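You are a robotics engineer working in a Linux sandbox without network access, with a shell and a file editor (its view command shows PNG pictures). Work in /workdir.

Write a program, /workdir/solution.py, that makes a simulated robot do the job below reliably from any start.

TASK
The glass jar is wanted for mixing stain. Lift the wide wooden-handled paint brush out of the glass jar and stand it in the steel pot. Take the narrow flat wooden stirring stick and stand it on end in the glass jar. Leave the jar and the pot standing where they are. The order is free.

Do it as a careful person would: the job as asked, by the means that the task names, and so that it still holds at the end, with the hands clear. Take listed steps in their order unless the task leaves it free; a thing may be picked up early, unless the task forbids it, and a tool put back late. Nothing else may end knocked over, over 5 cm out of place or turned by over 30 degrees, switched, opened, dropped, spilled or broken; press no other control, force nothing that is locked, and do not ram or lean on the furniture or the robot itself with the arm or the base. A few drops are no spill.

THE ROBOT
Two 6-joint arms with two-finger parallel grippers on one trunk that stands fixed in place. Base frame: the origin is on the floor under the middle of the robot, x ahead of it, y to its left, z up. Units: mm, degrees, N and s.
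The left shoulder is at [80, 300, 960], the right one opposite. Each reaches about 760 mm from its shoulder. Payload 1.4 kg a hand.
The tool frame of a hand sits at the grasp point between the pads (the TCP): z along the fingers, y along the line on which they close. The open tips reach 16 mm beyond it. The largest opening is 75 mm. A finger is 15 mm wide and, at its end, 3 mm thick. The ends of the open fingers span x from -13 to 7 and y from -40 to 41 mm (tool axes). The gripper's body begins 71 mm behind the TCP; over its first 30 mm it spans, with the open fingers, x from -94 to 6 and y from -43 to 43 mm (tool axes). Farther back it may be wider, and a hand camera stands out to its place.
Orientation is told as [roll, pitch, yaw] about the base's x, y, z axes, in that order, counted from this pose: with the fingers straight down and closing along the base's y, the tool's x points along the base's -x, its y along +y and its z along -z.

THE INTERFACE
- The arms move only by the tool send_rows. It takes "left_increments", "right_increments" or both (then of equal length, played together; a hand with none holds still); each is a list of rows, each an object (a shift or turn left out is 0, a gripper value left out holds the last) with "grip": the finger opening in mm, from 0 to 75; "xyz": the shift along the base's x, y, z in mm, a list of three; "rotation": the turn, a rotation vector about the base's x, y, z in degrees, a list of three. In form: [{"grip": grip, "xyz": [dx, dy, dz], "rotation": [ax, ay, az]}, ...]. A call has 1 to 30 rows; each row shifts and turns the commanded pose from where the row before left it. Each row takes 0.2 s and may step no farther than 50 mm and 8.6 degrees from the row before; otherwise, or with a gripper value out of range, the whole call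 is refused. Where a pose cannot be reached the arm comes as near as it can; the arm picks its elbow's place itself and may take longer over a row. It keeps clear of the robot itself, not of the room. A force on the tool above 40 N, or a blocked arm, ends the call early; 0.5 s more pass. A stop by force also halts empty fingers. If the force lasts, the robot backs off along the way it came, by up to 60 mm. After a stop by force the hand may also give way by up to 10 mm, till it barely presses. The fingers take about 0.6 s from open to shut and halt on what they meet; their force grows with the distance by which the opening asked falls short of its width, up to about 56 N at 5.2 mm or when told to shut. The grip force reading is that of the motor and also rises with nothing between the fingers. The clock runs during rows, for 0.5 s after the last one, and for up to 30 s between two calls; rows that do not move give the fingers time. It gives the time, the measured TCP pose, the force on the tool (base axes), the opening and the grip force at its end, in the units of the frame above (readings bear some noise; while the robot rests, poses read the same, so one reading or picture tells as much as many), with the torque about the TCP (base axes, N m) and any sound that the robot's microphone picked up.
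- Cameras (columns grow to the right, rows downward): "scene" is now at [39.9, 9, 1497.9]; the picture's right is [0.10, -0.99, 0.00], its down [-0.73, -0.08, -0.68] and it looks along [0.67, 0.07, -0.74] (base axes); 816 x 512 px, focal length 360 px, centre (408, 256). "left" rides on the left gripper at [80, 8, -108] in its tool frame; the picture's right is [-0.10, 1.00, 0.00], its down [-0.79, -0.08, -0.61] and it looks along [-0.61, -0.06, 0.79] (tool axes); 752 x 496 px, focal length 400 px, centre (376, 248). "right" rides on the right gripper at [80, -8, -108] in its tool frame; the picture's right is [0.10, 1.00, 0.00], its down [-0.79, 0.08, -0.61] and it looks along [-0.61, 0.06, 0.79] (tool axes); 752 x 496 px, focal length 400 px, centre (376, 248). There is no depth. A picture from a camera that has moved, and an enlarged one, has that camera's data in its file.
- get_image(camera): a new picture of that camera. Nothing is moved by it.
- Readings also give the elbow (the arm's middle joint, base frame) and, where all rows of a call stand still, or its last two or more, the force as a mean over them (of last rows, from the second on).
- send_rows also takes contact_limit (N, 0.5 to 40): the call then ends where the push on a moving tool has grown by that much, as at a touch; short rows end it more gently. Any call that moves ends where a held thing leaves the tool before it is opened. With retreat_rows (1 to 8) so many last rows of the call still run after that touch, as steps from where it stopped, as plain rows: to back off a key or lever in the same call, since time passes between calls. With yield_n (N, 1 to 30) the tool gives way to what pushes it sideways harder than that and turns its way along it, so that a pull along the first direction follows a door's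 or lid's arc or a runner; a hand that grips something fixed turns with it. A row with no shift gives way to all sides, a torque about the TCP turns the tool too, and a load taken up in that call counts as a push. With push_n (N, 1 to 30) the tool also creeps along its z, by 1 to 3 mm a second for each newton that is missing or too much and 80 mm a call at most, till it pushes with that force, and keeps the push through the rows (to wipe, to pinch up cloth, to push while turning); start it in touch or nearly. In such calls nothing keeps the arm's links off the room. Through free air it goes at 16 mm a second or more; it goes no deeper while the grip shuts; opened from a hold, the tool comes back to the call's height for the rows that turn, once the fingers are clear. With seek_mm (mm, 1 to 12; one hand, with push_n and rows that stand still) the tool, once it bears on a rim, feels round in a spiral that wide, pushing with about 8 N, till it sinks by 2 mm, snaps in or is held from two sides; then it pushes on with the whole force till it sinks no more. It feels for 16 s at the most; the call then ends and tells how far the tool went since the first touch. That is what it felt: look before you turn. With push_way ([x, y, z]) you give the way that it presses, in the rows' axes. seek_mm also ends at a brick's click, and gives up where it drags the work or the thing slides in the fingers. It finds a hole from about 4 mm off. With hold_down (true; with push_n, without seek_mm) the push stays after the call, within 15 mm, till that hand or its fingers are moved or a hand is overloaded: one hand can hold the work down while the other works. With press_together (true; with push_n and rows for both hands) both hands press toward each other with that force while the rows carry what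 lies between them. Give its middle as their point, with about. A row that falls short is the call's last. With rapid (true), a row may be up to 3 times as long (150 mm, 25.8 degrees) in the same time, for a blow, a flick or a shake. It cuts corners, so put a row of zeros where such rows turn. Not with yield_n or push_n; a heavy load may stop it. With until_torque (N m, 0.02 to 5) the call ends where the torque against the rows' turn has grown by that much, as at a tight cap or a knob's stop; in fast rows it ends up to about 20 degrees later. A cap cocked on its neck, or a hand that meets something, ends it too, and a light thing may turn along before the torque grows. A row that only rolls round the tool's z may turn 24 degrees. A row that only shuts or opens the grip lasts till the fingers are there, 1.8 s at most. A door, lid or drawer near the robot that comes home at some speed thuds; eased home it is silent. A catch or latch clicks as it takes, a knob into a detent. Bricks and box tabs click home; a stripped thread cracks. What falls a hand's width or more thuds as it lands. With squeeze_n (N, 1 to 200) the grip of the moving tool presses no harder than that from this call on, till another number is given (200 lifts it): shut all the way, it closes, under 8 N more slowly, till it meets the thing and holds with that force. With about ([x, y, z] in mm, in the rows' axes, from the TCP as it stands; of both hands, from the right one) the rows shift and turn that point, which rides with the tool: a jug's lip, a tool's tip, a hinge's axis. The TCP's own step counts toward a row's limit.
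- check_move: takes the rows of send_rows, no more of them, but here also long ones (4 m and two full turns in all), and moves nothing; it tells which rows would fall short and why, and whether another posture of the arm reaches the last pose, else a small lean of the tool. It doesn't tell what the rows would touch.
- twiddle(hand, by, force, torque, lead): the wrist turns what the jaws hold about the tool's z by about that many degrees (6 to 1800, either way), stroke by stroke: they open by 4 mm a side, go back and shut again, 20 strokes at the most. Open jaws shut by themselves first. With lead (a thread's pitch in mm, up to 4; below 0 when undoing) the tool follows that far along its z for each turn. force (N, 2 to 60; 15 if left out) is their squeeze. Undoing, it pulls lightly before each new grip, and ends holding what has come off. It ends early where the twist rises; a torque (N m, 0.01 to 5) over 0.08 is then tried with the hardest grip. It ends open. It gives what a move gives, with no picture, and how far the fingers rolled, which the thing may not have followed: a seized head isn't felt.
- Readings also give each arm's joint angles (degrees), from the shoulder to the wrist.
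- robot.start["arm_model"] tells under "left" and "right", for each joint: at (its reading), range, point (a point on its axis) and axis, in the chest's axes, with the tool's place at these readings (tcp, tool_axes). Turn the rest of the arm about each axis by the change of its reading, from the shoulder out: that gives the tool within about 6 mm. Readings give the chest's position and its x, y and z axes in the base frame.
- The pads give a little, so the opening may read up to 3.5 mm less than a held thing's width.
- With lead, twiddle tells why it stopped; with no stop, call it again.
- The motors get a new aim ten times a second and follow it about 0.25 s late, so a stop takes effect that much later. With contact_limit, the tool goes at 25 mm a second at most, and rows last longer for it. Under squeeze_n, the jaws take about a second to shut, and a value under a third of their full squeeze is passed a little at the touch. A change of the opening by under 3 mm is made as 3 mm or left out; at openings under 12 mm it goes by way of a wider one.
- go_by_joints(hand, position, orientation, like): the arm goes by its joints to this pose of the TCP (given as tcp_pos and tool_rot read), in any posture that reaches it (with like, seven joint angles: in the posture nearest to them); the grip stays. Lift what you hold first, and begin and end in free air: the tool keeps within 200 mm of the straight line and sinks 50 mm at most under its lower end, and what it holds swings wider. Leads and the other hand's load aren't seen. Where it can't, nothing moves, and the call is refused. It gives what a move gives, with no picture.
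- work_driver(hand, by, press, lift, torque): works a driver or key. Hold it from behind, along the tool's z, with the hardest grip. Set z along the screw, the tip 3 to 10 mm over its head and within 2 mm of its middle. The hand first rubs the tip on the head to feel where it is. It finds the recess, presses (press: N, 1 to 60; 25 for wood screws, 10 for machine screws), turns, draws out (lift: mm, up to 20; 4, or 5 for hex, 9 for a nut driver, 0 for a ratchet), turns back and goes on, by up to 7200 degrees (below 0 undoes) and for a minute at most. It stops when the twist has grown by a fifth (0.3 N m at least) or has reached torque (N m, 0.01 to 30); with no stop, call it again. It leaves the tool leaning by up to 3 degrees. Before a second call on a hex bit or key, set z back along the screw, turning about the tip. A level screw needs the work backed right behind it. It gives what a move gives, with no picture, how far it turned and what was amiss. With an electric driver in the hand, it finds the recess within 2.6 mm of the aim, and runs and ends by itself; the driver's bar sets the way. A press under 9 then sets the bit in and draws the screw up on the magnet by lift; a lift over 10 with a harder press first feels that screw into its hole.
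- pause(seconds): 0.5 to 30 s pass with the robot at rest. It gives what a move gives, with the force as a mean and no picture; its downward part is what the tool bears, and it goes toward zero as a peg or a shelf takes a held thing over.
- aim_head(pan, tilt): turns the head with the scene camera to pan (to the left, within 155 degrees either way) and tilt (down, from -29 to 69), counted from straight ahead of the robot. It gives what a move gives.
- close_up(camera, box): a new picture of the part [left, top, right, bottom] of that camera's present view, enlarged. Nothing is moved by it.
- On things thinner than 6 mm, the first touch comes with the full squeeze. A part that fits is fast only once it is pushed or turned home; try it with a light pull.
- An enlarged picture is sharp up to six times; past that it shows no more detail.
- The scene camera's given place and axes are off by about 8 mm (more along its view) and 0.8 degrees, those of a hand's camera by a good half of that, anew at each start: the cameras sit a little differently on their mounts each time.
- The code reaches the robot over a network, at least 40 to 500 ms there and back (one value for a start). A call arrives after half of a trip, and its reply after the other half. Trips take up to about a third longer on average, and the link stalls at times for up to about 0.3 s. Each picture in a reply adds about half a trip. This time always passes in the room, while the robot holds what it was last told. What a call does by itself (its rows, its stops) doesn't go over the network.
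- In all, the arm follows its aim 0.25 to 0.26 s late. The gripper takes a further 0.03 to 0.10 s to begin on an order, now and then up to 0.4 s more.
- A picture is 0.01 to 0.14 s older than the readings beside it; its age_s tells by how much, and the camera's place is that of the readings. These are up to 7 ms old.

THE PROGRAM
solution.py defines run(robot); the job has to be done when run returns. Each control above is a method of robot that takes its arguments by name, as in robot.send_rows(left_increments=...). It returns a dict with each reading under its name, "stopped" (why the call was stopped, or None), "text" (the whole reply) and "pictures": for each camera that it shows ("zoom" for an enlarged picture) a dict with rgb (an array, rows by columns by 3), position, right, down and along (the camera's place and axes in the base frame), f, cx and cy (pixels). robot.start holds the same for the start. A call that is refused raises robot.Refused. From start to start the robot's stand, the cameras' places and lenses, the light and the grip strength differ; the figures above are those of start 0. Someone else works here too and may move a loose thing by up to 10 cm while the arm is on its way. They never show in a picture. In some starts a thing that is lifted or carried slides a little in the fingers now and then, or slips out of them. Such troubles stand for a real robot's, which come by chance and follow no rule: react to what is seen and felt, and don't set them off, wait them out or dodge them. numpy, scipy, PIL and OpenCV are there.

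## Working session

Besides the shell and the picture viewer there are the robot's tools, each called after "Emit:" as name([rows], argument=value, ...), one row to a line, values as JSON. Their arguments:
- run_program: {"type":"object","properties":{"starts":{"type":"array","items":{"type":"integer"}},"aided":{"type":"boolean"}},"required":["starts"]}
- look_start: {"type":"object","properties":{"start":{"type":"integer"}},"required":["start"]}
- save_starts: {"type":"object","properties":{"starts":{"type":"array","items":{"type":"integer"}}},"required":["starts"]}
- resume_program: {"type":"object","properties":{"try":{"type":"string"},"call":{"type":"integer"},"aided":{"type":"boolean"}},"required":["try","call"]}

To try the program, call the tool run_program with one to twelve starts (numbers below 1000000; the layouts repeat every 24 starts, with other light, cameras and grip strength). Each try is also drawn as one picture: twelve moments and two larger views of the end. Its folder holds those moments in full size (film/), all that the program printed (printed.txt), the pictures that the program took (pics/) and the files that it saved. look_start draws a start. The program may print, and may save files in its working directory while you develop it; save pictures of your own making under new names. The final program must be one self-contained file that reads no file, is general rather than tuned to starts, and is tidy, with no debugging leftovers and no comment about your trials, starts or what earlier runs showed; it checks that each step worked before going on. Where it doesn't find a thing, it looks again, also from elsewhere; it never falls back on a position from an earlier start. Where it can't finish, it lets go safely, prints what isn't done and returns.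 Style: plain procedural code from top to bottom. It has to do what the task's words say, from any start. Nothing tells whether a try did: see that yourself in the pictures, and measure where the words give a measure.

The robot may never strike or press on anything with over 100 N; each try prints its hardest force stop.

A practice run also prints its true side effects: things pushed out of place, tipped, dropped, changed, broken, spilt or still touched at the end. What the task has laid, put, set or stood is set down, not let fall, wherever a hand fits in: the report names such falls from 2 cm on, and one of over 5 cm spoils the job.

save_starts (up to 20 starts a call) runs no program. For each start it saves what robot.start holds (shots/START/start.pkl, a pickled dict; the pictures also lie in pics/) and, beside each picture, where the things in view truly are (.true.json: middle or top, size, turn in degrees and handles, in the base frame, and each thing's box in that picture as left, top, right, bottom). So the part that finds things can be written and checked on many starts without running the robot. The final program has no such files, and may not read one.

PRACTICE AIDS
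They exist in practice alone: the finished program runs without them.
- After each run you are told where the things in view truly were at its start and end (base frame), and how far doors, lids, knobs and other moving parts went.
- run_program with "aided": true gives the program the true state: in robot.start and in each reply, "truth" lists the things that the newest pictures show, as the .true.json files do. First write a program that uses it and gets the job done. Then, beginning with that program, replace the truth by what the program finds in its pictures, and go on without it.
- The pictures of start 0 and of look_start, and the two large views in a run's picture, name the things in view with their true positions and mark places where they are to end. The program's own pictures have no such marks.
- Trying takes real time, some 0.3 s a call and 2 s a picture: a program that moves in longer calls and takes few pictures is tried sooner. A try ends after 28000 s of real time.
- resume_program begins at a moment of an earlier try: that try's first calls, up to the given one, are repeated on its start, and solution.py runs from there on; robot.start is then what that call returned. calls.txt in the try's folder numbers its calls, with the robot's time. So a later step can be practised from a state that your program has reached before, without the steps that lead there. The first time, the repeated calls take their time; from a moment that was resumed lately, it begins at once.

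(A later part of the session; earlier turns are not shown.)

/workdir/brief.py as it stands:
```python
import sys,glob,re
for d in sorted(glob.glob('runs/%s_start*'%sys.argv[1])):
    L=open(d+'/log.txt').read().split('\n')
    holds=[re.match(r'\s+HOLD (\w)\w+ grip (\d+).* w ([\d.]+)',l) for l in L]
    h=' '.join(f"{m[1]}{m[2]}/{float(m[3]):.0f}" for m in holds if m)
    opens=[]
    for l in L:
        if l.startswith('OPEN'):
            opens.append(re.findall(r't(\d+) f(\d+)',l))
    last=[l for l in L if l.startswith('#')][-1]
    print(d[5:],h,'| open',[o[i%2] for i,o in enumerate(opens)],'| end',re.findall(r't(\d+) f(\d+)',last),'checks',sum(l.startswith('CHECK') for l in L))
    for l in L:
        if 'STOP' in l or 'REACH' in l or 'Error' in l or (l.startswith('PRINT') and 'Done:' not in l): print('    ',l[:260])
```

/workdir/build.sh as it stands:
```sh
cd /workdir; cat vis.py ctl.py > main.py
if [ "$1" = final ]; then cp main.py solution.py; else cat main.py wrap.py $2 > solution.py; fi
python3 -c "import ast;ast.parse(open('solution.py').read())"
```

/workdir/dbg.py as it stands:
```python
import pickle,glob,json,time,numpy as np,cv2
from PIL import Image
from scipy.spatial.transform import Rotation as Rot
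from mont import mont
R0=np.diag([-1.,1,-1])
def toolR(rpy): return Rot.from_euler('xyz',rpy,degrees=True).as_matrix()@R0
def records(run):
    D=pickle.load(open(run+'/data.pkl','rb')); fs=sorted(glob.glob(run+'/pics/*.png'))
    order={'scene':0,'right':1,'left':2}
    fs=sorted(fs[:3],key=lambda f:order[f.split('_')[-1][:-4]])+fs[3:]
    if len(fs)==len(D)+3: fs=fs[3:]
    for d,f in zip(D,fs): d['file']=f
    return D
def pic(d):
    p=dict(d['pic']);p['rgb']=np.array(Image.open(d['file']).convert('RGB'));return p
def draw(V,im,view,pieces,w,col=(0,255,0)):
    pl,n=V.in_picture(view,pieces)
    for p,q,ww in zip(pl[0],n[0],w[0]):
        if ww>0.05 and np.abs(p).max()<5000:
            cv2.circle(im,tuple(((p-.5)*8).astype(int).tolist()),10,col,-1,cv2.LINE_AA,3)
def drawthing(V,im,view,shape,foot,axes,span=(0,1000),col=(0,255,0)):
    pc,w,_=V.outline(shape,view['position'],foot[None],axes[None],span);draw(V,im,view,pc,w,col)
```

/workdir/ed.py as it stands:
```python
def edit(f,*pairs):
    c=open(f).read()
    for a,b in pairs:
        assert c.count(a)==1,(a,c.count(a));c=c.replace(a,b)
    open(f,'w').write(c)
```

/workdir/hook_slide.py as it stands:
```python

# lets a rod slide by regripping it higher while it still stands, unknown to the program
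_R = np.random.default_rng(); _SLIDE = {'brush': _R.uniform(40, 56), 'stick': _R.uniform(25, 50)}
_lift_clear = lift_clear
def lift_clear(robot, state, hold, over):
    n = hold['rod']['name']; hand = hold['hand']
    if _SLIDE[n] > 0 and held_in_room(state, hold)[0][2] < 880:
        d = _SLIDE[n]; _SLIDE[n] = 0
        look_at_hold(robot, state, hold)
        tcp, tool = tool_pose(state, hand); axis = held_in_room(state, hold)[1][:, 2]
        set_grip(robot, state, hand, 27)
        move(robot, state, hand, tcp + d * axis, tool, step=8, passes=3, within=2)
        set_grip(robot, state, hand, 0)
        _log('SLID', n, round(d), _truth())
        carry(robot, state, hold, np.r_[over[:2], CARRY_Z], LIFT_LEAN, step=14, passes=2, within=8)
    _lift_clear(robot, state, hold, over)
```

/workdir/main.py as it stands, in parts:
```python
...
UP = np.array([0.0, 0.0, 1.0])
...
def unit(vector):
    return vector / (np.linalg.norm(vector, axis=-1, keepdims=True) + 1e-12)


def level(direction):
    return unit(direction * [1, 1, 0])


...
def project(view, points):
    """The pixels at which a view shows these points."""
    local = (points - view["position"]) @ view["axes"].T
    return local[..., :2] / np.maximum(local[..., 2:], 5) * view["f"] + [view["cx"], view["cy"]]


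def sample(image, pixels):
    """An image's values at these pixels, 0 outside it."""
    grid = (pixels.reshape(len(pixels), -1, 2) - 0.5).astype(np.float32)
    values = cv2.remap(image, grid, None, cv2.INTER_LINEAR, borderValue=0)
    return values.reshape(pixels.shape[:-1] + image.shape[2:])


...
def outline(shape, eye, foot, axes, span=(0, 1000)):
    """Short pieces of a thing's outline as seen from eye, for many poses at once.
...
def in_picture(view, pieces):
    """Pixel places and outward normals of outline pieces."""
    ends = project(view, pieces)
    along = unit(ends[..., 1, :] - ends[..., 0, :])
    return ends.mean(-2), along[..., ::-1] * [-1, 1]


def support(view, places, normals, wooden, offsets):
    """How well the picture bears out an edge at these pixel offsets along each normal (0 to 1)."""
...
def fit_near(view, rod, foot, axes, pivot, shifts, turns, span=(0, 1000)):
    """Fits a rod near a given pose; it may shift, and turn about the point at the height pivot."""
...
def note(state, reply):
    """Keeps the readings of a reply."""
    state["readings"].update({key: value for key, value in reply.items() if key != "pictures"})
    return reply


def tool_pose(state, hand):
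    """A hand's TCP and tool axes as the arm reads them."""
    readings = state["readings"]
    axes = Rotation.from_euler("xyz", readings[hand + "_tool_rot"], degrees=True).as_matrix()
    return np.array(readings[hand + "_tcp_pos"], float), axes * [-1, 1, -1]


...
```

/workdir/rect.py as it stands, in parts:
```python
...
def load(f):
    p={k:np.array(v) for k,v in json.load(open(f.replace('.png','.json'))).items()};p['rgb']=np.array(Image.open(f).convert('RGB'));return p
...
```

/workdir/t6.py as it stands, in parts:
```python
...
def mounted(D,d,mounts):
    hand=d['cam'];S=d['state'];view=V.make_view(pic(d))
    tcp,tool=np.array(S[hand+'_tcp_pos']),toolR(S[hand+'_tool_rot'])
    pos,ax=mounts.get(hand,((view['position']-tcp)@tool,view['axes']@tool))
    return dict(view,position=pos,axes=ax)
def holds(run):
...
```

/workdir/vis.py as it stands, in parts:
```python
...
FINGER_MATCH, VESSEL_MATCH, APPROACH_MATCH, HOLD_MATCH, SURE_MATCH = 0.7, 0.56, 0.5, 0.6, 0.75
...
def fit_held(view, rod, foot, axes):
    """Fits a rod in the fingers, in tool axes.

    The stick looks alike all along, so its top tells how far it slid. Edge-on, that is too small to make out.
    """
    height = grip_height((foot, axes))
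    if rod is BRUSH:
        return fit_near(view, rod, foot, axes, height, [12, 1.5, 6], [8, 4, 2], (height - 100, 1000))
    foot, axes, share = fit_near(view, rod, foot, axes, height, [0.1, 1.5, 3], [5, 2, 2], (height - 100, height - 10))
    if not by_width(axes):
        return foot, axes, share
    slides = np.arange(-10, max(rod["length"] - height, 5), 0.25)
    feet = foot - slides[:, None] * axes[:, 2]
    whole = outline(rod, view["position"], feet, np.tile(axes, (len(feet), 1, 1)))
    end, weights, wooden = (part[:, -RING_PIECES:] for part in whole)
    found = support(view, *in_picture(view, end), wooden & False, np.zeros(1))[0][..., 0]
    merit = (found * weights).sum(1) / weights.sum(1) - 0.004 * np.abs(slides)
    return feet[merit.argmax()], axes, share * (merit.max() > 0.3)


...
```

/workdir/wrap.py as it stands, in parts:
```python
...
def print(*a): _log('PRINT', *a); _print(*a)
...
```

```bash
cd /workdir && cat > t10.py <<'E'
from t6 import *
out_all=[]
for run in sorted(glob.glob('runs/02[0-9]_start*')+glob.glob('runs/030_start*')):
    try: D,mounts,out=holds(run)
    except Exception as e: continue
    o=[x for x in out if 'HOLD stick' in x[2]]
    for k,s,l in o[:2]+o[2:][-1:]:
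        m=re.search(r'grip (\d+) at (\[.*?\]) axis (\[.*?\]) roll (-?\d+)',l)
        g=float(m[1]);at=np.array(eval(m[2]),float);ax=np.radians(eval(m[3]));roll=np.radians(float(m[4]))
        if abs(np.cos(roll))<.7: continue
        z=V.unit(np.array([-1,ax[0],ax[1]]));w=np.array([0,np.cos(roll),np.sin(roll)]);w=V.unit(w-z*(w@z));a=np.stack([w,np.cross(z,w),z],-1)
        view=mounted(D,D[k],mounts);rod=V.STICK
        foot,axes,share=V.fit_near(view,rod,at-195*z,a,195,[.1,1.5,3],[5,2,2],(95,185))
        slides=np.arange(-20,75,.25);feet=foot-slides[:,None]*axes[:,2]
        whole=V.outline(rod,view['position'],feet,np.tile(axes,(len(feet),1,1)))
        end,weights,wooden=(p[:,-24:] for p in whole)
        found=V.support(view,*V.in_picture(view,end),wooden&False,np.zeros(1))[0][...,0]
        edge=(found*weights).sum(1)/weights.sum(1)
        px=V.project(view,(feet+250*axes[:,2])[:,None]+np.array([-6,0,6])[:,None]*axes[:,0])
        wood=V.sample(view['wood'],px).mean(1)
        S=D[k]['state'];h=D[k]['cam']
        true=S[h+'_tcp_pos'][2]-S['stir stick']['foot_top_z'][0] if 'stir stick' in S else np.nan
        out_all.append((run[5:],k,g,true,slides,edge,wood))
pickle.dump(out_all,open('t10.pkl','wb'));print(len(out_all))
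E
timeout 560 python3 t10.py
```

```text
145
```

```bash
cd /workdir && cat > t11.py <<'E'
import pickle,numpy as np
R=pickle.load(open('t10.pkl','rb'))
def variant(name,f):
    bad=[];lo=[];marg=[]
    for run,k,g,true,s,edge,wood in R:
        m=f(s,edge,wood);i=m.argmax();est=195+s[i]
        other=m[np.abs(s-s[i])>8].max()
        ref=g if not(run=='030_start7' and k>13) else 254
        if abs(est-ref)>6: bad.append((run,k,g,round(true),round(est),round(m[i],2)))
        else: lo.append(m[i]);marg.append(m[i]-other)
    print(name,'bad',bad,'merit pct',np.percentile(lo,[0,5,50]).round(2),'margin',np.percentile(marg,[0,5,50]).round(2))
sh=lambda w,n:np.r_[w[n:],np.full(n,w[-1])]
variant('old+range',lambda s,e,w:e-.004*np.abs(s))
variant('wood inside',lambda s,e,w:e*(.4+.6*sh(w,20))-.003*np.abs(s))
variant('wood inside 15',lambda s,e,w:e*(.4+.6*sh(w,60))-.003*np.abs(s))
def run_wood(w): return np.cumsum(w[::-1])[::-1]/np.arange(len(w),0,-1)
variant('mean wood',lambda s,e,w:e*(.2+.8*run_wood(w))-.002*np.abs(s))
variant('drop',lambda s,e,w:e+ (sh(w,16)-np.r_[np.full(16,w[0]),w[:-16]])-.003*np.abs(s))
for run,k,g,true,s,edge,wood in R:
    if run in('030_start7',) or k==13 and run.startswith('028'): print(run,k,g,true,np.round(wood[::20]*9).astype(int),np.round(edge[:380].reshape(-1,20).max(1)*9).astype(int))
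E
python3 t11.py
```

```text
old+range bad [('020_start41', 14, 195.0, 197, 176, np.float64(0.92)), ('022_start48', 15, 235.0, 256, 180, np.float64(0.85)), ('022_start48', 36, 237.0, 256, 184, np.float64(0.88)), ('022_start54', 14, 223.0, 231, 178, np.float64(0.93)), ('022_start54', 33, 226.0, 232, 182, np.float64(0.95)), ('027_start2013', 14, 195.0, 187, 180, np.float64(0.93)), ('027_start2013', 31, 195.0, 188, 179, np.float64(0.93)), ('028_start2013', 14, 195.0, 187, 178, np.float64(0.93)), ('028_start2013', 32, 196.0, 189, 177, np.float64(0.92)), ('030_start20', 14, 242.0, 263, 176, np.float64(0.91)), ('030_start20', 31, 244.0, 265, 181, np.float64(0.93)), ('030_start2013', 14, 226.0, 219, 181, np.float64(0.94)), ('030_start2013', 45, 228.0, 220, 183, np.float64(0.95)), ('030_start3', 44, 232.0, 245, 178, np.float64(0.87)), ('030_start5', 14, 224.0, 231, 181, np.float64(0.94)), ('030_start5', 42, 226.0, 234, 181, np.float64(0.94)), ('030_start54', 14, 227.0, 234, 181, np.float64(0.94)), ('030_start54', 31, 229.0, 235, 184, np.float64(0.95)), ('030_start7', 14, 188.0, 256, 194, np.float64(0.99)), ('030_start7', 93, 200.0, 263, 200, np.float64(0.97))] merit pct [0.61 0.76 0.95] margin [0.02 0.06 0.79]
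wood inside bad [('030_start2013', 45, 228.0, 220, 183, np.float64(0.36)), ('030_start7', 93, 200.0, 263, 188, np.float64(0.71))] merit pct [0.3  0.4  0.71] margin [0.01 0.17 0.54]
wood inside 15 bad [('027_start2013', 13, 194.0, 186, 178, np.float64(0.47)), ('027_start2013', 14, 195.0, 187, 180, np.float64(0.55)), ('027_start2013', 31, 195.0, 188, 180, np.float64(0.41))] merit pct [0.28 0.44 0.71] margin [0.04 0.17 0.53]
mean wood bad [('027_start2013', 14, 195.0, 187, 180, np.float64(0.59)), ('027_start2013', 31, 195.0, 188, 179, np.float64(0.43))] merit pct [0.41 0.51 0.8 ] margin [0.03 0.13 0.58]
drop bad [('030_start2013', 45, 228.0, 220, 184, np.float64(0.94))] merit pct [0.76 1.02 1.53] margin [0.03 0.27 1.02]
028_start104 13 194.0 192.70000000000005 [0 0 0 0 2 2 1 2 2 3 3 5 7 9 9 9 9 9 9] [0 0 0 9 8 1 1 0 1 1 1 1 1 2 1 1 0 0 1]
028_start17 13 195.0 195.70000000000005 [0 0 0 0 1 2 1 1 2 3 4 4 7 8 9 9 9 9 9] [0 0 0 9 9 1 2 0 0 1 1 1 1 1 2 1 1 0 0]
028_start2013 13 193.0 185.20000000000005 [0 0 0 0 3 3 2 2 3 4 4 6 8 9 9 9 9 9 9] [0 0 0 9 1 1 1 1 0 1 0 1 1 1 1 1 0 1 1]
028_start40005 13 193.0 186.5 [0 0 0 0 8 8 8 8 8 9 9 9 9 9 9 9 9 9 9] [0 0 0 9 4 1 1 0 2 1 0 0 1 0 1 1 0 0 0]
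028_start45 13 193.0 188.0999999999999 [0 0 0 0 4 5 5 6 6 6 7 8 9 9 9 9 9 9 9] [0 0 0 9 3 2 3 1 1 2 2 1 2 2 2 2 2 2 1]
028_start46 13 197.0 224.9000000000001 [0 0 0 0 2 5 5 5 6 6 6 8 9 9 9 9 9 9 9] [0 0 0 6 9 2 2 2 1 1 1 1 1 2 2 2 2 2 2]
028_start50 13 195.0 185.5 [0 0 0 0 7 7 6 6 6 7 7 8 9 9 9 9 9 9 9] [0 0 0 9 9 0 0 0 1 1 1 1 1 1 1 1 1 0 0]
028_start51 13 195.0 206.4000000000001 [0 0 0 0 5 4 4 4 5 6 7 7 9 9 9 9 9 9 9] [0 0 0 9 9 2 2 1 2 1 2 1 2 2 2 2 2 2 2]
030_start7 13 197.0 203.70000000000005 [0 0 0 0 9 9 9 9 9 9 9 9 9 9 9 9 9 9 9] [0 0 0 6 9 1 0 1 1 0 1 0 1 1 1 1 1 0 1]
030_start7 14 188.0 256.0999999999999 [4 4 4 2 0 0 0 0 0 0 0 0 0 0 0 9 9 9 9] [8 8 6 9 7 0 0 0 0 0 0 0 0 0 8 8 1 1 1]
030_start7 93 200.0 262.70000000000005 [4 5 5 6 6 0 0 0 0 0 0 0 0 0 0 5 9 9 9] [1 3 9 6 8 9 0 0 0 0 0 0 0 0 0 7 1 1 1]
```

```bash
cd /workdir && cat > t11.py <<'E'
import pickle,numpy as np
R=pickle.load(open('t10.pkl','rb'))
pk=[];bg=[]
for run,k,g,true,s,edge,wood in R:
    ref=g if not(run=='030_start7' and k>13) else 249
    d=195+s-ref
    pk.append(edge[np.abs(d)<4].max()); bg.append((edge[(d>5)&(s<70)].max(initial=0),run,k))
print('peak',np.percentile(pk,[0,2,5,25,50]).round(2)); print('bg',[(round(float(a),2),b,c) for a,b,c in sorted(bg)[::-1][:12]])
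for th in (.5,.6,.7):
    err=[]
    for run,k,g,true,s,edge,wood in R:
        ref=g if not(run=='030_start7' and k>13) else 249
        ok=s[(edge>th)&(s>-10)&(s<70)]
        err.append(195+ok.max()-ref if len(ok) else 999)
    err=np.array(err);print(th,np.percentile(err,[0,5,50,95,100]).round(1),[(R[i][:3],err[i]) for i in np.where(np.abs(err)>5)[0]])
E
python3 t11.py
```

```text
peak [0.63 0.8  0.83 0.93 0.96]
bg [(0.5, '022_start48', 36), (0.48, '024_start50', 56), (0.43, '024_start52', 55), (0.43, '023_start53', 83), (0.39, '029_start0', 14), (0.37, '023_start41', 80), (0.36, '028_start45', 13), (0.36, '022_start48', 15), (0.35, '023_start52', 25), (0.34, '022_start51', 14), (0.34, '023_start51', 13), (0.33, '020_start51', 13)]
0.5 [-5.00e-01  5.00e-01  1.80e+00  3.20e+00  9.99e+02] [(('022_start48', 36, 237.0), np.float64(24.25)), (('023_start41', 80, 182.0), np.float64(999.0))]
0.6 [-5.00e-01  2.00e-01  1.50e+00  3.20e+00  9.99e+02] [(('023_start41', 80, 182.0), np.float64(999.0))]
0.7 [-5.00e-01  2.00e-01  1.50e+00  3.00e+00  9.99e+02] [(('023_start41', 80, 182.0), np.float64(999.0)), (('028_start45', 29, 191.0), np.float64(999.0))]
```

```bash
cd /workdir && python3 - <<'E'
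from ed import edit
edit('vis.py',
('''    The stick looks alike all along, so its top tells how far it slid. Edge-on, that is too small to make out.
''','''    The stick looks alike all along, so its top, the first edge across it, tells how far it slid.
    Edge-on, that is too small to make out.
'''),
('''    slides = np.arange(-10, max(rod["length"] - height, 5), 0.25)
''','''    slides = np.arange(-15, max(rod["length"] - height + 15, 5), 0.25)
'''),
('''    merit = (found * weights).sum(1) / weights.sum(1) - 0.004 * np.abs(slides)
    return feet[merit.argmax()], axes, share * (merit.max() > 0.3)
''','''    edge = (found * weights).sum(1) > HOLD_MATCH * weights.sum(1)
    if not edge.any():
        return foot, axes, 0.0
    return feet[edge & (slides > slides[edge].max() - 4)].mean(0), axes, share
'''))
E
sed -i "s/'stick': _R.uniform(25, 50)/'stick': _R.uniform(35, 54)/; s/'brush': _R.uniform(40, 56)/'brush': _R.uniform(15, 50)/" hook_slide.py; sh build.sh dev hook_slide.py
```

```text
(no output)
```

Emit:
run_program(starts=[7,11,2013,48,14,41], aided=true)

```text
start 7: the program ran to its end; ended at 217 s after 130 calls; force stops 0; side effects: none; picture: runs/031_start7/film.png
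truly, at the start (base frame, mm): stain brush middle [600.0, 80.0, 959.0], turned -90.0 degrees; stick pot middle [600.0, -80.0, 915.0], turned -90.0 degrees; stir stick middle [575.0, -80.0, 975.0], turned -90.0 degrees; brush jar middle [600.0, 80.0, 905.0], turned -90.0 degrees; toe kick block middle [735.0, 240.0, 869.0], turned -90.0 degrees; drawer liner panel middle [760.0, -340.0, 856.0], turned -90.0 degrees; staple gun middle [780.0, -200.0, 894.0], turned -82.0 degrees; wall cleat middle [725.0, 530.0, 869.0], turned -88.0 degrees; staple gun lever middle [779.0, -200.0, 967.0], turned to -0.0 degrees (shut 0.0, open 19.0); felted display panel middle [760.0, -40.0, 859.0], turned -92.0 degrees
truly, at the end (base frame, mm): stain brush middle [598.0, -80.0, 959.0], turned -66.0 degrees; stick pot middle [600.0, -80.0, 915.0], turned -90.0 degrees; stir stick middle [571.0, 89.0, 977.0], turned -108.0 degrees; brush jar middle [600.0, 80.0, 905.0], turned -90.0 degrees; toe kick block middle [735.0, 240.0, 869.0], turned -90.0 degrees; staple gun lever middle [779.0, -200.0, 967.0], turned to -0.0 degrees (shut 0.0, open 19.0); staple gun middle [780.0, -200.0, 894.0], turned -82.0 degrees; drawer liner panel middle [760.0, -340.0, 856.0], turned -90.0 degrees; wall cleat middle [725.0, 530.0, 869.0], turned -88.0 degrees
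truly, parts that move: staple gun lever turns from 0 (shut) to 19 (open) degrees: -0 at the start, -0 to -0 on the way, -0 at the end; nail slides from 0 (shut) to 14 (open) mm: 0 at the start, 0 to 0 on the way, 0 at the end
Done: the brush stands in the pot and the stick in the jar.

start 11: the program ran to its end; ended at 189 s after 132 calls; force stops 0; side effects: none; picture: runs/031_start11/film.png
truly, at the start (base frame, mm): stain brush middle [600.0, 80.0, 959.0], turned -90.0 degrees; stick pot middle [600.0, -80.0, 915.0], turned -90.0 degrees; stir stick middle [575.0, -80.0, 975.0], turned -90.0 degrees; brush jar middle [600.0, 80.0, 905.0], turned -90.0 degrees; toe kick block middle [735.0, 240.0, 869.0], turned -90.0 degrees; drawer liner panel middle [760.0, -340.0, 856.0], turned -90.0 degrees; staple gun middle [780.0, -200.0, 894.0], turned -82.0 degrees; wall cleat middle [725.0, 530.0, 869.0], turned -88.0 degrees; staple gun lever middle [779.0, -200.0, 967.0], turned to -0.0 degrees (shut 0.0, open 19.0); felted display panel middle [760.0, -40.0, 859.0], turned -92.0 degrees
truly, at the end (base frame, mm): stain brush middle [595.0, -80.0, 959.0], turned -69.0 degrees; stick pot middle [600.0, -80.0, 915.0], turned -90.0 degrees; stir stick middle [572.0, 90.0, 978.0], turned -110.0 degrees; brush jar middle [600.0, 80.0, 905.0], turned -90.0 degrees; toe kick block middle [735.0, 240.0, 869.0], turned -90.0 degrees; staple gun lever middle [779.0, -200.0, 967.0], turned to -0.0 degrees (shut 0.0, open 19.0); staple gun middle [780.0, -200.0, 894.0], turned -82.0 degrees; drawer liner panel middle [760.0, -340.0, 856.0], turned -90.0 degrees
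truly, parts that move: staple gun lever turns from 0 (shut) to 19 (open) degrees: -0 at the start, -0 to -0 on the way, -0 at the end; nail slides from 0 (shut) to 14 (open) mm: 0 at the start, 0 to 0 on the way, 0 at the end
Done: the brush stands in the pot and the stick in the jar.

start 2013: the program ran to its end; ended at 179 s after 131 calls; force stops 0; side effects: none; picture: runs/031_start2013/film.png
truly, at the start (base frame, mm): stain brush middle [550.0, 80.0, 959.0], turned -90.0 degrees; stick pot middle [550.0, -80.0, 915.0], turned -90.0 degrees; stir stick middle [525.0, -80.0, 975.0], turned -90.0 degrees; brush jar middle [550.0, 80.0, 905.0], turned -90.0 degrees; toe kick block middle [685.0, 240.0, 869.0], turned -90.0 degrees; drawer liner panel middle [710.0, -340.0, 856.0], turned -90.0 degrees; staple gun middle [730.0, -200.0, 894.0], turned -82.0 degrees; staple gun lever middle [729.0, -200.0, 967.0], turned to -0.0 degrees (shut 0.0, open 19.0); wall cleat middle [675.0, 530.0, 869.0], turned -88.0 degrees; felted display panel middle [710.0, -40.0, 859.0], turned -92.0 degrees; shelf pin rail middle [810.0, 230.0, 859.0], turned -87.0 degrees
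truly, at the end (base frame, mm): stain brush middle [553.0, -81.0, 959.0], turned -66.0 degrees; stick pot middle [550.0, -80.0, 915.0], turned -90.0 degrees; stir stick middle [522.0, 90.0, 978.0], turned -113.0 degrees; brush jar middle [550.0, 79.0, 905.0], turned -93.0 degrees; staple gun lever middle [729.0, -200.0, 967.0], turned to -0.0 degrees (shut 0.0, open 19.0); staple gun middle [730.0, -200.0, 894.0], turned -82.0 degrees; drawer liner panel middle [710.0, -340.0, 856.0], turned -90.0 degrees; toe kick block middle [685.0, 240.0, 869.0], turned -90.0 degrees; nail middle [695.0, 190.0, 898.0], slid to 0.0 (shut 0.0, open 14.0); wall cleat middle [675.0, 530.0, 869.0], turned -88.0 degrees; felted display panel middle [710.0, -40.0, 859.0], turned -92.0 degrees
truly, parts that move: staple gun lever turns from 0 (shut) to 19 (open) degrees: -0 at the start, -0 to -0 on the way, -0 at the end; nail slides from 0 (shut) to 14 (open) mm: 0 at the start, 0 to 0 on the way, 0 at the end; spray adhesive button slides from 0 (shut) to 3 (open) mm: -0 at the start, -0 to -0 on the way, -0 at the end
Done: the brush stands in the pot and the stick in the jar.

start 48: the program ran to its end; ended at 176 s after 134 calls; force stops 0; side effects: none; picture: runs/031_start48/film.png
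truly, at the start (base frame, mm): stain brush middle [650.0, 80.0, 959.0], turned -90.0 degrees; stick pot middle [650.0, -80.0, 915.0], turned -90.0 degrees; stir stick middle [625.0, -80.0, 975.0], turned -90.0 degrees; brush jar middle [650.0, 80.0, 905.0], turned -90.0 degrees; toe kick block middle [785.0, 240.0, 869.0], turned -90.0 degrees; drawer liner panel middle [810.0, -340.0, 856.0], turned -90.0 degrees; staple gun middle [830.0, -200.0, 894.0], turned -82.0 degrees; wall cleat middle [775.0, 530.0, 869.0], turned -88.0 degrees
truly, at the end (base frame, mm): stain brush middle [647.0, -80.0, 959.0], turned -76.0 degrees; stick pot middle [650.0, -80.0, 915.0], turned -90.0 degrees; stir stick middle [622.0, 91.0, 977.0], turned -111.0 degrees; brush jar middle [650.0, 80.0, 905.0], turned -90.0 degrees; toe kick block middle [785.0, 240.0, 869.0], turned -90.0 degrees; nail middle [795.0, 190.0, 898.0], slid to 0.0 (shut 0.0, open 14.0)
truly, parts that move: staple gun lever turns from 0 (shut) to 19 (open) degrees: -0 at the start, -0 to -0 on the way, -0 at the end; nail slides from 0 (shut) to 14 (open) mm: 0 at the start, 0 to 0 on the way, 0 at the end
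Done: the brush stands in the pot and the stick in the jar.

start 14: the program ran to its end; ended at 207 s after 141 calls; force stops 0; side effects: none; picture: runs/031_start14/film.png
truly, at the start (base frame, mm): stain brush middle [600.0, 130.0, 959.0], turned -90.0 degrees; stick pot middle [600.0, -30.0, 915.0], turned -90.0 degrees; stir stick middle [575.0, -30.0, 975.0], turned -90.0 degrees; brush jar middle [600.0, 130.0, 905.0], turned -90.0 degrees; toe kick block middle [735.0, 290.0, 869.0], turned -90.0 degrees; drawer liner panel middle [760.0, -290.0, 856.0], turned -90.0 degrees; staple gun middle [780.0, -150.0, 894.0], turned -82.0 degrees; staple gun lever middle [779.0, -150.0, 967.0], turned to -0.0 degrees (shut 0.0, open 19.0); wall cleat middle [725.0, 580.0, 869.0], turned -88.0 degrees
truly, at the end (base frame, mm): stain brush middle [603.0, -33.0, 959.0], turned -74.0 degrees; stick pot middle [600.0, -32.0, 915.0], turned -88.0 degrees; stir stick middle [571.0, 137.0, 978.0], turned -105.0 degrees; brush jar middle [600.0, 130.0, 905.0], turned -90.0 degrees; nail middle [745.0, 240.0, 898.0], slid to 0.0 (shut 0.0, open 14.0); toe kick block middle [735.0, 290.0, 869.0], turned -90.0 degrees; drawer liner panel middle [760.0, -290.0, 856.0], turned -90.0 degrees; staple gun lever middle [779.0, -150.0, 967.0], turned to -0.0 degrees (shut 0.0, open 19.0); staple gun middle [780.0, -150.0, 894.0], turned -82.0 degrees
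truly, parts that move: staple gun lever turns from 0 (shut) to 19 (open) degrees: -0 at the start, -0 to -0 on the way, -0 at the end; nail slides from 0 (shut) to 14 (open) mm: 0 at the start, 0 to 0 on the way, 0 at the end; spray adhesive button slides from 0 (shut) to 3 (open) mm: -0 at the start, -0 to -0 on the way, -0 at the end
Done: the brush stands in the pot and the stick in the jar.

start 41: the program ran to its end; ended at 206 s after 183 calls; force stops 0; side effects: brush jar tipped; brush jar was pushed out of place; picture: runs/031_start41/film.png
truly, at the start (base frame, mm): stain brush middle [550.0, 80.0, 959.0], turned -90.0 degrees; stick pot middle [550.0, -80.0, 915.0], turned -90.0 degrees; stir stick middle [525.0, -80.0, 975.0], turned -90.0 degrees; brush jar middle [550.0, 80.0, 905.0], turned -90.0 degrees; toe kick block middle [685.0, 240.0, 869.0], turned -90.0 degrees; drawer liner panel middle [710.0, -340.0, 856.0], turned -90.0 degrees; staple gun middle [730.0, -200.0, 894.0], turned -82.0 degrees; staple gun lever middle [729.0, -200.0, 967.0], turned to -0.0 degrees (shut 0.0, open 19.0); wall cleat middle [675.0, 530.0, 869.0], turned -88.0 degrees; screw middle [683.0, 530.0, 900.0], slid to 0.0 (shut 0.0, open 16.0); felted display panel middle [710.0, -40.0, 859.0], turned -92.0 degrees; shelf pin rail middle [810.0, 230.0, 859.0], turned -87.0 degrees
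truly, at the end (base frame, mm): stain brush middle [401.0, 86.0, 861.0], turned -95.0 degrees; stick pot middle [550.0, -80.0, 915.0], turned -90.0 degrees; stir stick middle [450.0, 412.0, 852.0], turned 179.0 degrees; brush jar middle [482.0, 80.0, 884.0], turned -89.0 degrees; nail middle [695.0, 290.0, 898.0], slid to 0.0 (shut 0.0, open 14.0); toe kick block middle [685.0, 240.0, 869.0], turned -90.0 degrees; nail middle [695.0, 190.0, 898.0], slid to 0.0 (shut 0.0, open 14.0); staple gun lever middle [729.0, -200.0, 967.0], turned to -0.0 degrees (shut 0.0, open 19.0); staple gun middle [730.0, -200.0, 894.0], turned -82.0 degrees; wall cleat middle [675.0, 530.0, 869.0], turned -88.0 degrees; drawer liner panel middle [710.0, -340.0, 856.0], turned -90.0 degrees
truly, parts that move: staple gun lever turns from 0 (shut) to 19 (open) degrees: -0 at the start, -0 to -0 on the way, -0 at the end; screw slides from 0 (shut) to 16 (open) mm: 0 at the start, 0 to 0 on the way, 0 at the end; nail slides from 0 (shut) to 14 (open) mm: 0 at the start, 0 to 0 on the way, 0 at the end
Setback: stopped in row 9 (right hand): the held thing left the tool; the commanded pose is now the measured one
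Setback: the right hand does not settle round the brush
Setback: the jar is not to be seen
Setback: the jar is not to be seen
Setback: the jar is not to be seen
Setback: the jar is not to be seen
Setback: the jar is not to be seen
Setback: the jar is not to be seen
Not done: the stick is not seen to stand in the jar.
Not done: the brush is not seen to stand in the pot.
```

```bash
cd /workdir && python3 brief.py 031 | grep -v "PRINT\|REACH" | cut -c1-250; grep -B3 -A62 "^SLID brush" runs/031_start41/log.txt | sed -e 's/advance>//; s/put>//; s/stick \[[^]]*\] y[-0-9]* t[0-9]* f[0-9]*//; s/lift_clear>//g; s/look_at_hold>//g;s/>fit_near>fit_thing//; s/\[550, -80\]//' | cut -c1-150
```

```text
031_start11 s193/22 s230/21 s231/21 s231/21 b153/20 b181/15 b182/15 b180/15 b180/15 s232/21 s232/21 | open [('2', '854'), ('7', '854')] | end [('0', '854'), ('7', '854')] checks 2
031_start14 s191/22 s243/21 s244/21 s244/21 b150/21 b169/17 b169/17 b167/17 b166/17 s244/21 s244/21 | open [('1', '854'), ('9', '854')] | end [('0', '854'), ('9', '854')] checks 2
031_start2013 s196/22 s248/21 s250/21 s249/21 b154/21 b188/16 b188/16 b189/16 b190/16 s251/21 s251/21 | open [('2', '854'), ('6', '854')] | end [('0', '854'), ('9', '854')] checks 2
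031_start41 s194/22 s242/22 s242/22 s243/22 b151/21 s243/22 s243/22 s243/22 s243/22 s243/22 s243/22 s243/22 s243/22 s243/22 s243/22 s243/22 s243/22 s243/22 s243/22 s243/22 s243/22 | open [('97', '838')] | end [('97', '838'), ('90', '850')] checks 3
     #58 83.0 advance>fetch>lift_clear>carry r [566, 86, 1090] F[0, 1, 0] w0.0 | brush [547, 83, 960] y-76 t3 f854 stick [504, 271, 1136] y-93 t4 f1011 [550, 80] [550, -80] STOP stopped in row 9 (right hand): the held thing left the tool; the command
031_start48 s196/22 s250/21 s251/21 s250/21 b153/20 b165/19 b164/19 b164/19 s251/21 s252/21 s252/21 | open [('2', '854'), ('8', '854')] | end [('0', '854'), ('10', '854')] checks 2
031_start7 s197/22 s241/21 s242/21 s241/21 b154/20 b202/11 b202/11 b203/11 b203/11 b204/11 s242/21 s243/21 | open [('1', '854'), ('7', '854')] | end [('0', '854'), ('11', '854')] checks 2
#55 78.1 fetch>lift_clear r [582, 81, 1006] F[-1, -2, -3] w27.3 | brush [550, 80, 959] y-90 t0 f854  [550, 80]  
#56 79.5 fetch>lift_clear r [582, 80, 1023] F[0, 0, -3] w27.3 | brush [550, 80, 959] y-90 t0 f854  [550, 80]  
#57 80.7 fetch>set_grip r [582, 79, 1025] F[2, 3, 1] w14.8 | brush [550, 80, 960] y-90 t1 f854  [550, 80]  
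SLID brush 32  brush [550, 80, 960] y-90 t1 f854  [550, 80] 
#58 83.0 fetch>carry r [566, 86, 1090] F[0, 1, 0] w0.0 | brush [547, 83, 960] y-76 t3 f854  [550, 80]  STOP stopped in row 9 (right hand): the held th
PRINT Setback: stopped in row 9 (right hand): the held thing left the tool; the commanded pose is now the measured one
   fit21 pic22 step_aside>fit_held [0.0, 0.0, -0.2, -0.1, -0.1, -0.0] 0.97 (0.3s)
   HOLD stick grip 243 at [0, 0, -12] axis [0, -1] roll 0 w 21.6 footz 1006 |  brush [571, 80, 953] y-92 t22 f852  [550, 80] 
#61 85.5 step_aside>wait_aside>carry l [518, 269, 1252] F[-4, 1, -3] w21.6 | brush [571, 80, 953] y-92 t22 f852  [550, 80]  
   fit22 pic23 step_aside>wait_aside>fit_held [-0.0, 0.0, 0.1, 0.0, -0.1, -0.0] 0.97 (0.3s)
   HOLD stick grip 243 at [0, 0, -11] axis [0, -1] roll 0 w 21.6 footz 1005 |  brush [571, 80, 953] y-92 t22 f852  [550, 80] 
#64 88.3 step_aside>set_grip r [566, 86, 1089] F[1, 1, -1] w74.9 | brush [571, 80, 953] y-92 t22 f852  [550, 80]  
#65 90.1 step_aside>rest r [503, 64, 1105] F[5, 3, 1] w74.9 | brush [571, 80, 953] y-92 t22 f852  [550, 80]  
#66 91.9 step_aside>rest r [394, 65, 1109] F[1, 0, -2] w74.9 | brush [571, 80, 953] y-92 t22 f852  [550, 80]  
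#67 95.2 step_aside>rest r [401, -299, 1086] F[0, 2, 0] w74.9 | brush [571, 80, 953] y-92 t22 f852  [550, 80]  
   fit23 pic25 look_at_vessel>fit_vessel [1.6, 0.8, 0.0] 0.71 (0.1s)
   fit24 pic26 look_at_vessel>fit_vessel [-0.3, 0.8, -0.0] 0.79 (0.1s)
   fit25 pic27 locate>look_at_vessel>fit_vessel [0.0, -0.0, 0.0] 0.72 (0.1s)
   fit26 pic27 locate>fit_standing>fit_thing [-19.3, 1.1, 17.3, -0.2, 4.0] 0.79 (1.8s)
CHECK fetch>choose_grasp>can_reach every row is in reach
#74 102.5 fetch>take r [392, 67, 1042] F[-1, -5, 0] w74.9 | brush [571, 80, 953] y-92 t22 f852  [550, 80]  
#75 104.8 fetch>take r [497, 76, 1000] F[-2, -1, -1] w74.9 | brush [571, 80, 953] y-92 t22 f852  [550, 80]  
#76 105.7 fetch>take r [504, 71, 1001] F[-3, -4, -1] w74.9 | brush [571, 80, 953] y-92 t22 f852  [550, 80]  
   fit27 pic28 fetch>take [11.6, -9.9, 27.5, -0.1, 7.4, 0.3] 0.96 (0.6s)
#78 108.7 fetch>take r [580, 66, 988] F[-6, -6, -1] w74.9 | brush [571, 80, 953] y-92 t22 f852  [550, 80]  
   fit28 pic29 fetch>take [-5.4, 2.9, 1.1, 1.2, -1.0, 0.3] 0.92 (0.6s)
#80 111.0 fetch>take r [609, 71, 981] F[2, 2, 2] w74.9 | brush [571, 80, 953] y-92 t22 f852  [550, 80]  
#81 112.0 fetch>take r [610, 70, 981] F[-2, 0, 1] w74.9 | brush [571, 80, 953] y-92 t22 f852  [550, 80]  
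   fit29 pic30 fetch>take [-2.4, 2.5, -0.0, 3.4, 0.1, 0.2] 0.93 (0.7s)
#83 113.8 fetch>take r [613, 70, 979] F[-6, -6, -1] w74.9 | brush [571, 80, 953] y-92 t22 f852  [550, 80]  
#84 114.8 fetch>take r [612, 74, 980] F[-4, -5, -1] w74.9 | brush [571, 80, 953] y-92 t22 f852  [550, 80]  
#85 115.9 fetch>take r [611, 73, 979] F[6, 6, 1] w74.9 | brush [571, 80, 953] y-92 t22 f852  [550, 80]  
   fit30 pic31 fetch>take [-1.3, 2.4, -1.7, 2.7, -0.0, 0.0] 0.91 (0.6s)
#87 117.6 fetch>take r [608, 76, 978] F[1, -1, 1] w74.9 | brush [571, 80, 953] y-92 t22 f852  [550, 80]  
#88 118.7 fetch>take r [610, 77, 976] F[4, 4, -1] w74.9 | brush [571, 80, 953] y-92 t22 f852  [550, 80]  
#89 120.0 fetch>take r [609, 76, 999] F[-9, -9, -1] w74.9 | brush [571, 80, 953] y-92 t22 f852  [550, 80]  
   fit31 pic32 fetch>take [-18.4, 8.5, -1.4, 1.0, -0.8, 1.0] 0.91 (0.4s)
#91 121.5 fetch>take r [610, 76, 1001] F[-3, -3, 0] w74.9 | brush [571, 80, 953] y-92 t22 f852  [550, 80]   REACH : row 2 (row 2: the arm is stretched
   fit32 pic33 fetch>take [9.6, -10.0, 8.4, 0.2, 0.5, -1.7] 0.90 (0.6s)
#93 123.3 fetch>take r [610, 76, 989] F[-3, -3, 0] w74.9 | brush [571, 80, 953] y-92 t22 f852  [550, 80]   REACH : row 2 (row 2: the arm is stretched;
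   fit33 pic34 fetch>take [8.9, -2.8, -8.9, 0.3, -0.4, 0.9] 0.96 (0.6s)
#95 125.3 fetch>take r [607, 70, 981] F[-5, -5, 0] w74.9 | brush [571, 80, 953] y-92 t22 f852  [550, 80]  
#96 126.3 fetch>take r [609, 71, 985] F[2, 2, 0] w74.9 | brush [571, 80, 953] y-92 t22 f852  [550, 80]  
#97 127.2 fetch>take r [608, 71, 985] F[5, 3, 1] w74.9 | brush [571, 80, 953] y-92 t22 f852  [550, 80]  
   fit34 pic35 fetch>take [-2.6, 7.0, 3.0, 1.2, 0.3, -0.4] 0.94 (0.6s)
#99 129.2 fetch>take r [607, 70, 980] F[-2, -3, 0] w74.9 | brush [571, 80, 953] y-92 t22 f852  [550, 80]   REACH : row 2 (row 2: the arm is stretched;
PRINT Setback: the right hand does not settle round the brush
   fit35 pic36 step_aside>fit_held [0.0, 0.0, -0.2, -0.1, 0.0, 0.0] 0.97 (0.3s)
   HOLD stick grip 243 at [0, 0, -12] axis [0, -1] roll 0 w 21.6 footz 1008 |  brush [571, 80, 953] y-92 t22 f852  [550, 80] 
#102 131.7 step_aside>wait_aside>carry l [520, 268, 1258] F[-4, 0, -3] w21.6 | brush [571, 80, 953] y-92 t22 f852  [550, 80]  
   fit36 pic37 step_aside>wait_aside>fit_held [0.0, -0.0, -0.1, -0.0, -0.0, 0.1] 0.94 (0.3s)
   HOLD stick grip 243 at [0, 0, -12] axis [0, -1] roll 0 w 21.6 footz 1011 |  brush [571, 80, 953] y-92 t22 f852  [550, 80] 
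#105 134.9 step_aside>rest r [545, 78, 1020] F[-4, -8, -2] w74.9 | brush [562, 89, 956] y-85 t19 f853  [545, 85]  
#106 137.3 step_aside>rest r [388, 76, 1051] F[3, 4, -2] w74.9 | brush [401, 86, 861] y-95 t97 f838  [482, 81]  
#107 140.9 step_aside>rest r [400, -299, 1098] F[2, 2, 0] w74.9 | brush [401, 86, 861] y-95 t97 f838  [482, 80]  
   fit37 pic39 look_at_vessel>fit_vessel [15.1, -3.6, 0.0] 0.25 (0.1s)
   fit38 pic40 look_at_vessel>fit_vessel [-219.3, 19.4, -0.0] 0.52 (0.3s)
   fit39 pic41 look_at_vessel>fit_vessel [-0.5, 1.2, 0.0] 0.25 (0.1s)
PRINT Setback: the jar is not to be seen
   fit40 pic42 step_aside>fit_held [-0.0, -0.0, 0.1, 0.0, 0.1, 0.0] 0.95 (0.3s)
   HOLD stick grip 243 at [0, 0, -12] axis [0, -1] roll 0 w 21.6 footz 1012 |  brush [401, 86, 861] y-95 t97 f838  [482, 80] 
#115 145.7 step_aside>wait_aside>carry l [521, 269, 1259] F[0, 0, 2] w21.6 | brush [401, 86, 861] y-95 t97 f838  [482, 80]  
   fit41 pic43 step_aside>wait_aside>fit_held [0.0, 0.0, -0.1, -0.0, -0.0, 0.0] 0.94 (0.3s)
   HOLD stick grip 243 at [0, 0, -12] axis [0, -1] roll 0 w 21.6 footz 1011 |  brush [401, 86, 861] y-95 t97 f838  [482, 80] 
   fit42 pic45 look_at_vessel>fit_vessel [11.1, 0.5, 0.0] 0.16 (0.1s)
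   fit43 pic46 look_at_vessel>fit_vessel [78.9, 1.2, 0.0] 0.40 (0.3s)
```

```bash
cd /workdir && ls runs/031_start41/film; python3 - <<'E'
import pickle,numpy as np
D=pickle.load(open('runs/031_start41/data.pkl','rb'))
for k in range(28,40):
    S=D[k]['state'];print(k,D[k]['cam'],S['t'],S['right_tcp_pos'],S['right_tool_rot'],S['right_joint angles'])
E
sed -n '/#99 /,/#107/p' runs/031_start41/log.txt | grep REACH | cut -c150-400; grep -n "^10[3-7]" runs/031_start41/calls.txt | cut -c1-200
```

```text
00_0s.png
01_16s.png
02_36s.png
03_54s.png
04_72s.png
05_90s.png
06_102s.png
07_122s.png
08_142s.png
09_161s.png
10_186s.png
11_206s.png
28 right 105.7 [503.7, 71.3, 1000.6] [6.1, -70.8, -3.0] [50.2, 31.5, 0.0, 84.9, 0.3, 133.6, 21.3]
29 right 108.7 [579.5, 66.3, 987.7] [4.3, -64.0, -1.3] [42.5, 47.1, 0.0, 56.8, 18.1, 124.5, 21.6]
30 right 112.0 [609.6, 70.5, 980.6] [4.4, -64.1, -1.4] [40.7, 56.0, 0.0, 42.3, 23.0, 123.0, 20.5]
31 right 115.9 [611.2, 72.8, 979.1] [2.0, -64.3, -1.8] [41.4, 60.4, 0.0, 34.0, 28.1, 126.2, 21.6]
32 right 120.0 [608.9, 76.4, 999.0] [3.9, -66.0, -5.9] [42.4, 62.8, 0.0, 26.1, 32.7, 129.5, 23.1]
33 right 121.5 [609.5, 76.5, 1000.9] [3.0, -65.7, -5.0] [42.4, 66.6, 0.0, 17.7, 37.7, 129.4, 23.1]
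34 right 123.3 [610.5, 75.7, 988.9] [0.8, -65.2, -3.4] [42.3, 67.8, 0.0, 17.5, 37.7, 129.8, 23.0]
35 right 127.2 [607.7, 70.6, 985.1] [-1.5, -65.4, -3.1] [42.6, 64.9, 0.0, 24.2, 35.0, 132.0, 23.7]
36 left 130.3 [607.1, 70.0, 973.5] [-4.2, -64.1, -0.9] [42.7, 68.4, 0.0, 18.8, 38.7, 132.2, 24.0]
37 left 131.7 [607.1, 70.1, 973.2] [-4.2, -64.1, -0.9] [42.7, 68.4, 0.0, 18.9, 38.7, 132.2, 24.0]
38 scene 142.2 [399.6, -298.5, 1096.6] [162.7, -88.2, -162.2] [-0.2, -40.9, 0.0, 150.6, -21.4, 89.3, 0.5]
39 zoom 142.2 [399.6, -298.5, 1096.6] [162.7, -88.2, -162.2] [-0.2, -40.9, 0.0, 150.6, -21.4, 89.3, 0.5]
[550, -80]  REACH : row 2 (row 2: the arm is stretched; short by 5.0 mm and 1.0 degrees)
103:103 131.7 s get_image
104:104 133.1 s pause
105:105 134.9 s send_rows
106:106 137.3 s send_rows
107:107 140.9 s send_rows
```

View /workdir/runs/031_start41/film.png

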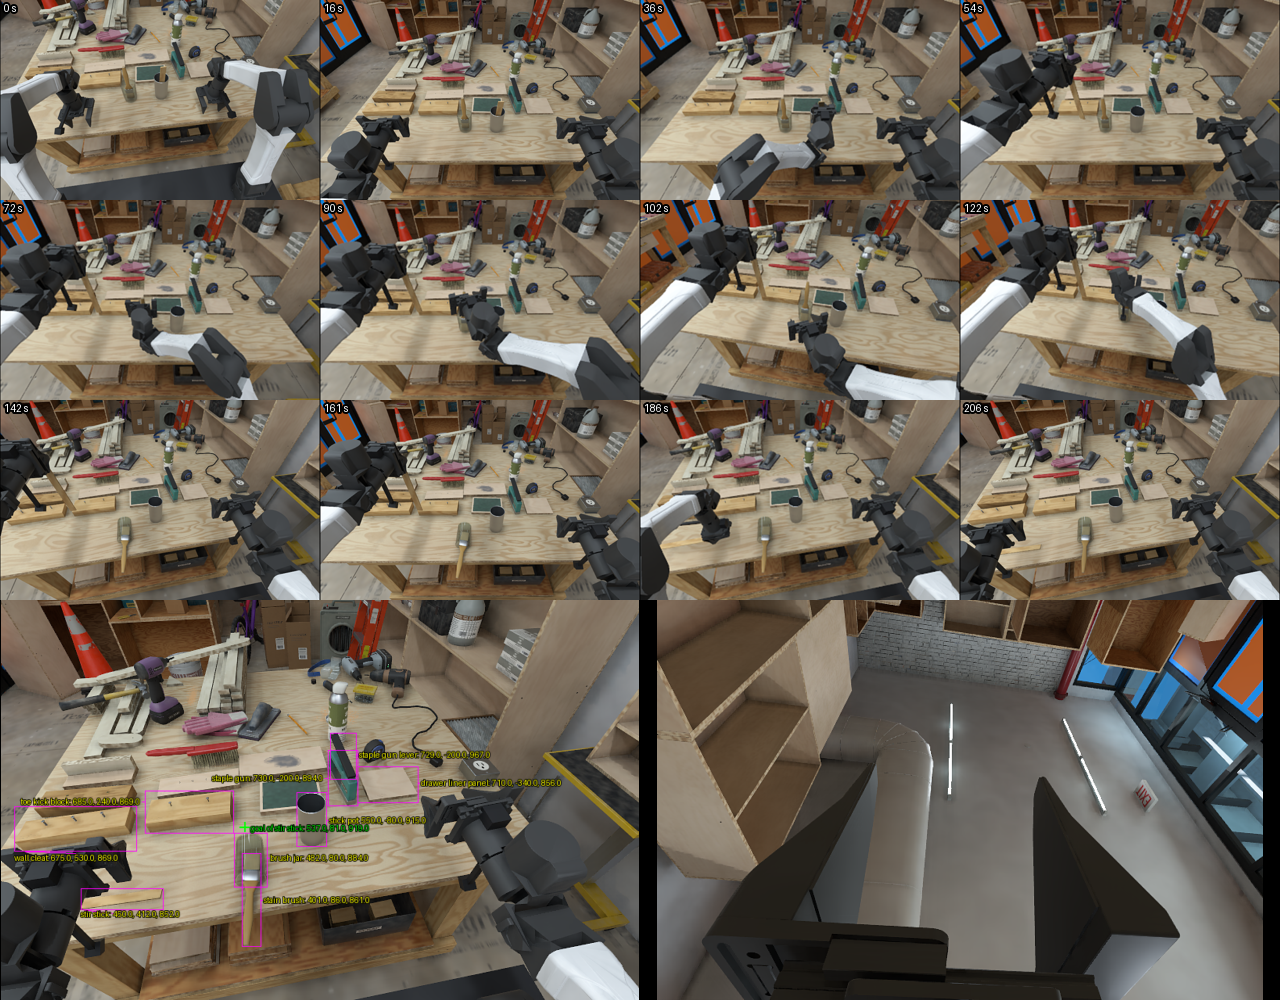

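```bash
cd /workdir; sed -n '100,108p' runs/031_start41/calls.txt; cat main.py > solution.py; cat >> solution.py <<'E'

def run(robot):
    state = dict(readings={}); note(state, robot.start); hand = 'right'
    def tell(r):
        T = {t['name']: t for t in r.get('truth', [])}
        print(np.round(state['readings']['right_tcp_pos']), np.round(state['readings']['right_tool_rot']), np.round(state['readings']['right_joint angles']), [(n[:8], np.round(T[n]['centre']).tolist(), T[n].get('tilt')) for n in ('stain brush', 'brush jar') if n in T])
    tell(note(state, robot.get_image(camera='right'))); robot.close_up(camera='scene', box=[330,170,570,320])
    tcp, axes = tool_pose(state, hand)
    d = -70 * level(axes[:, 2]) + 20 * UP
    for i in range(6):
        r = note(state, robot.send_rows(right_increments=[{'xyz': (d / 6).tolist()}])); tell(r)
        robot.get_image(camera='right')
E
```

```text
100 130.3 s pause
101 130.4 s get_image
102 131.7 s send_rows
103 131.7 s get_image
104 133.1 s pause
105 134.9 s send_rows
106 137.3 s send_rows
107 140.9 s send_rows
108 142.2 s aim_head
```

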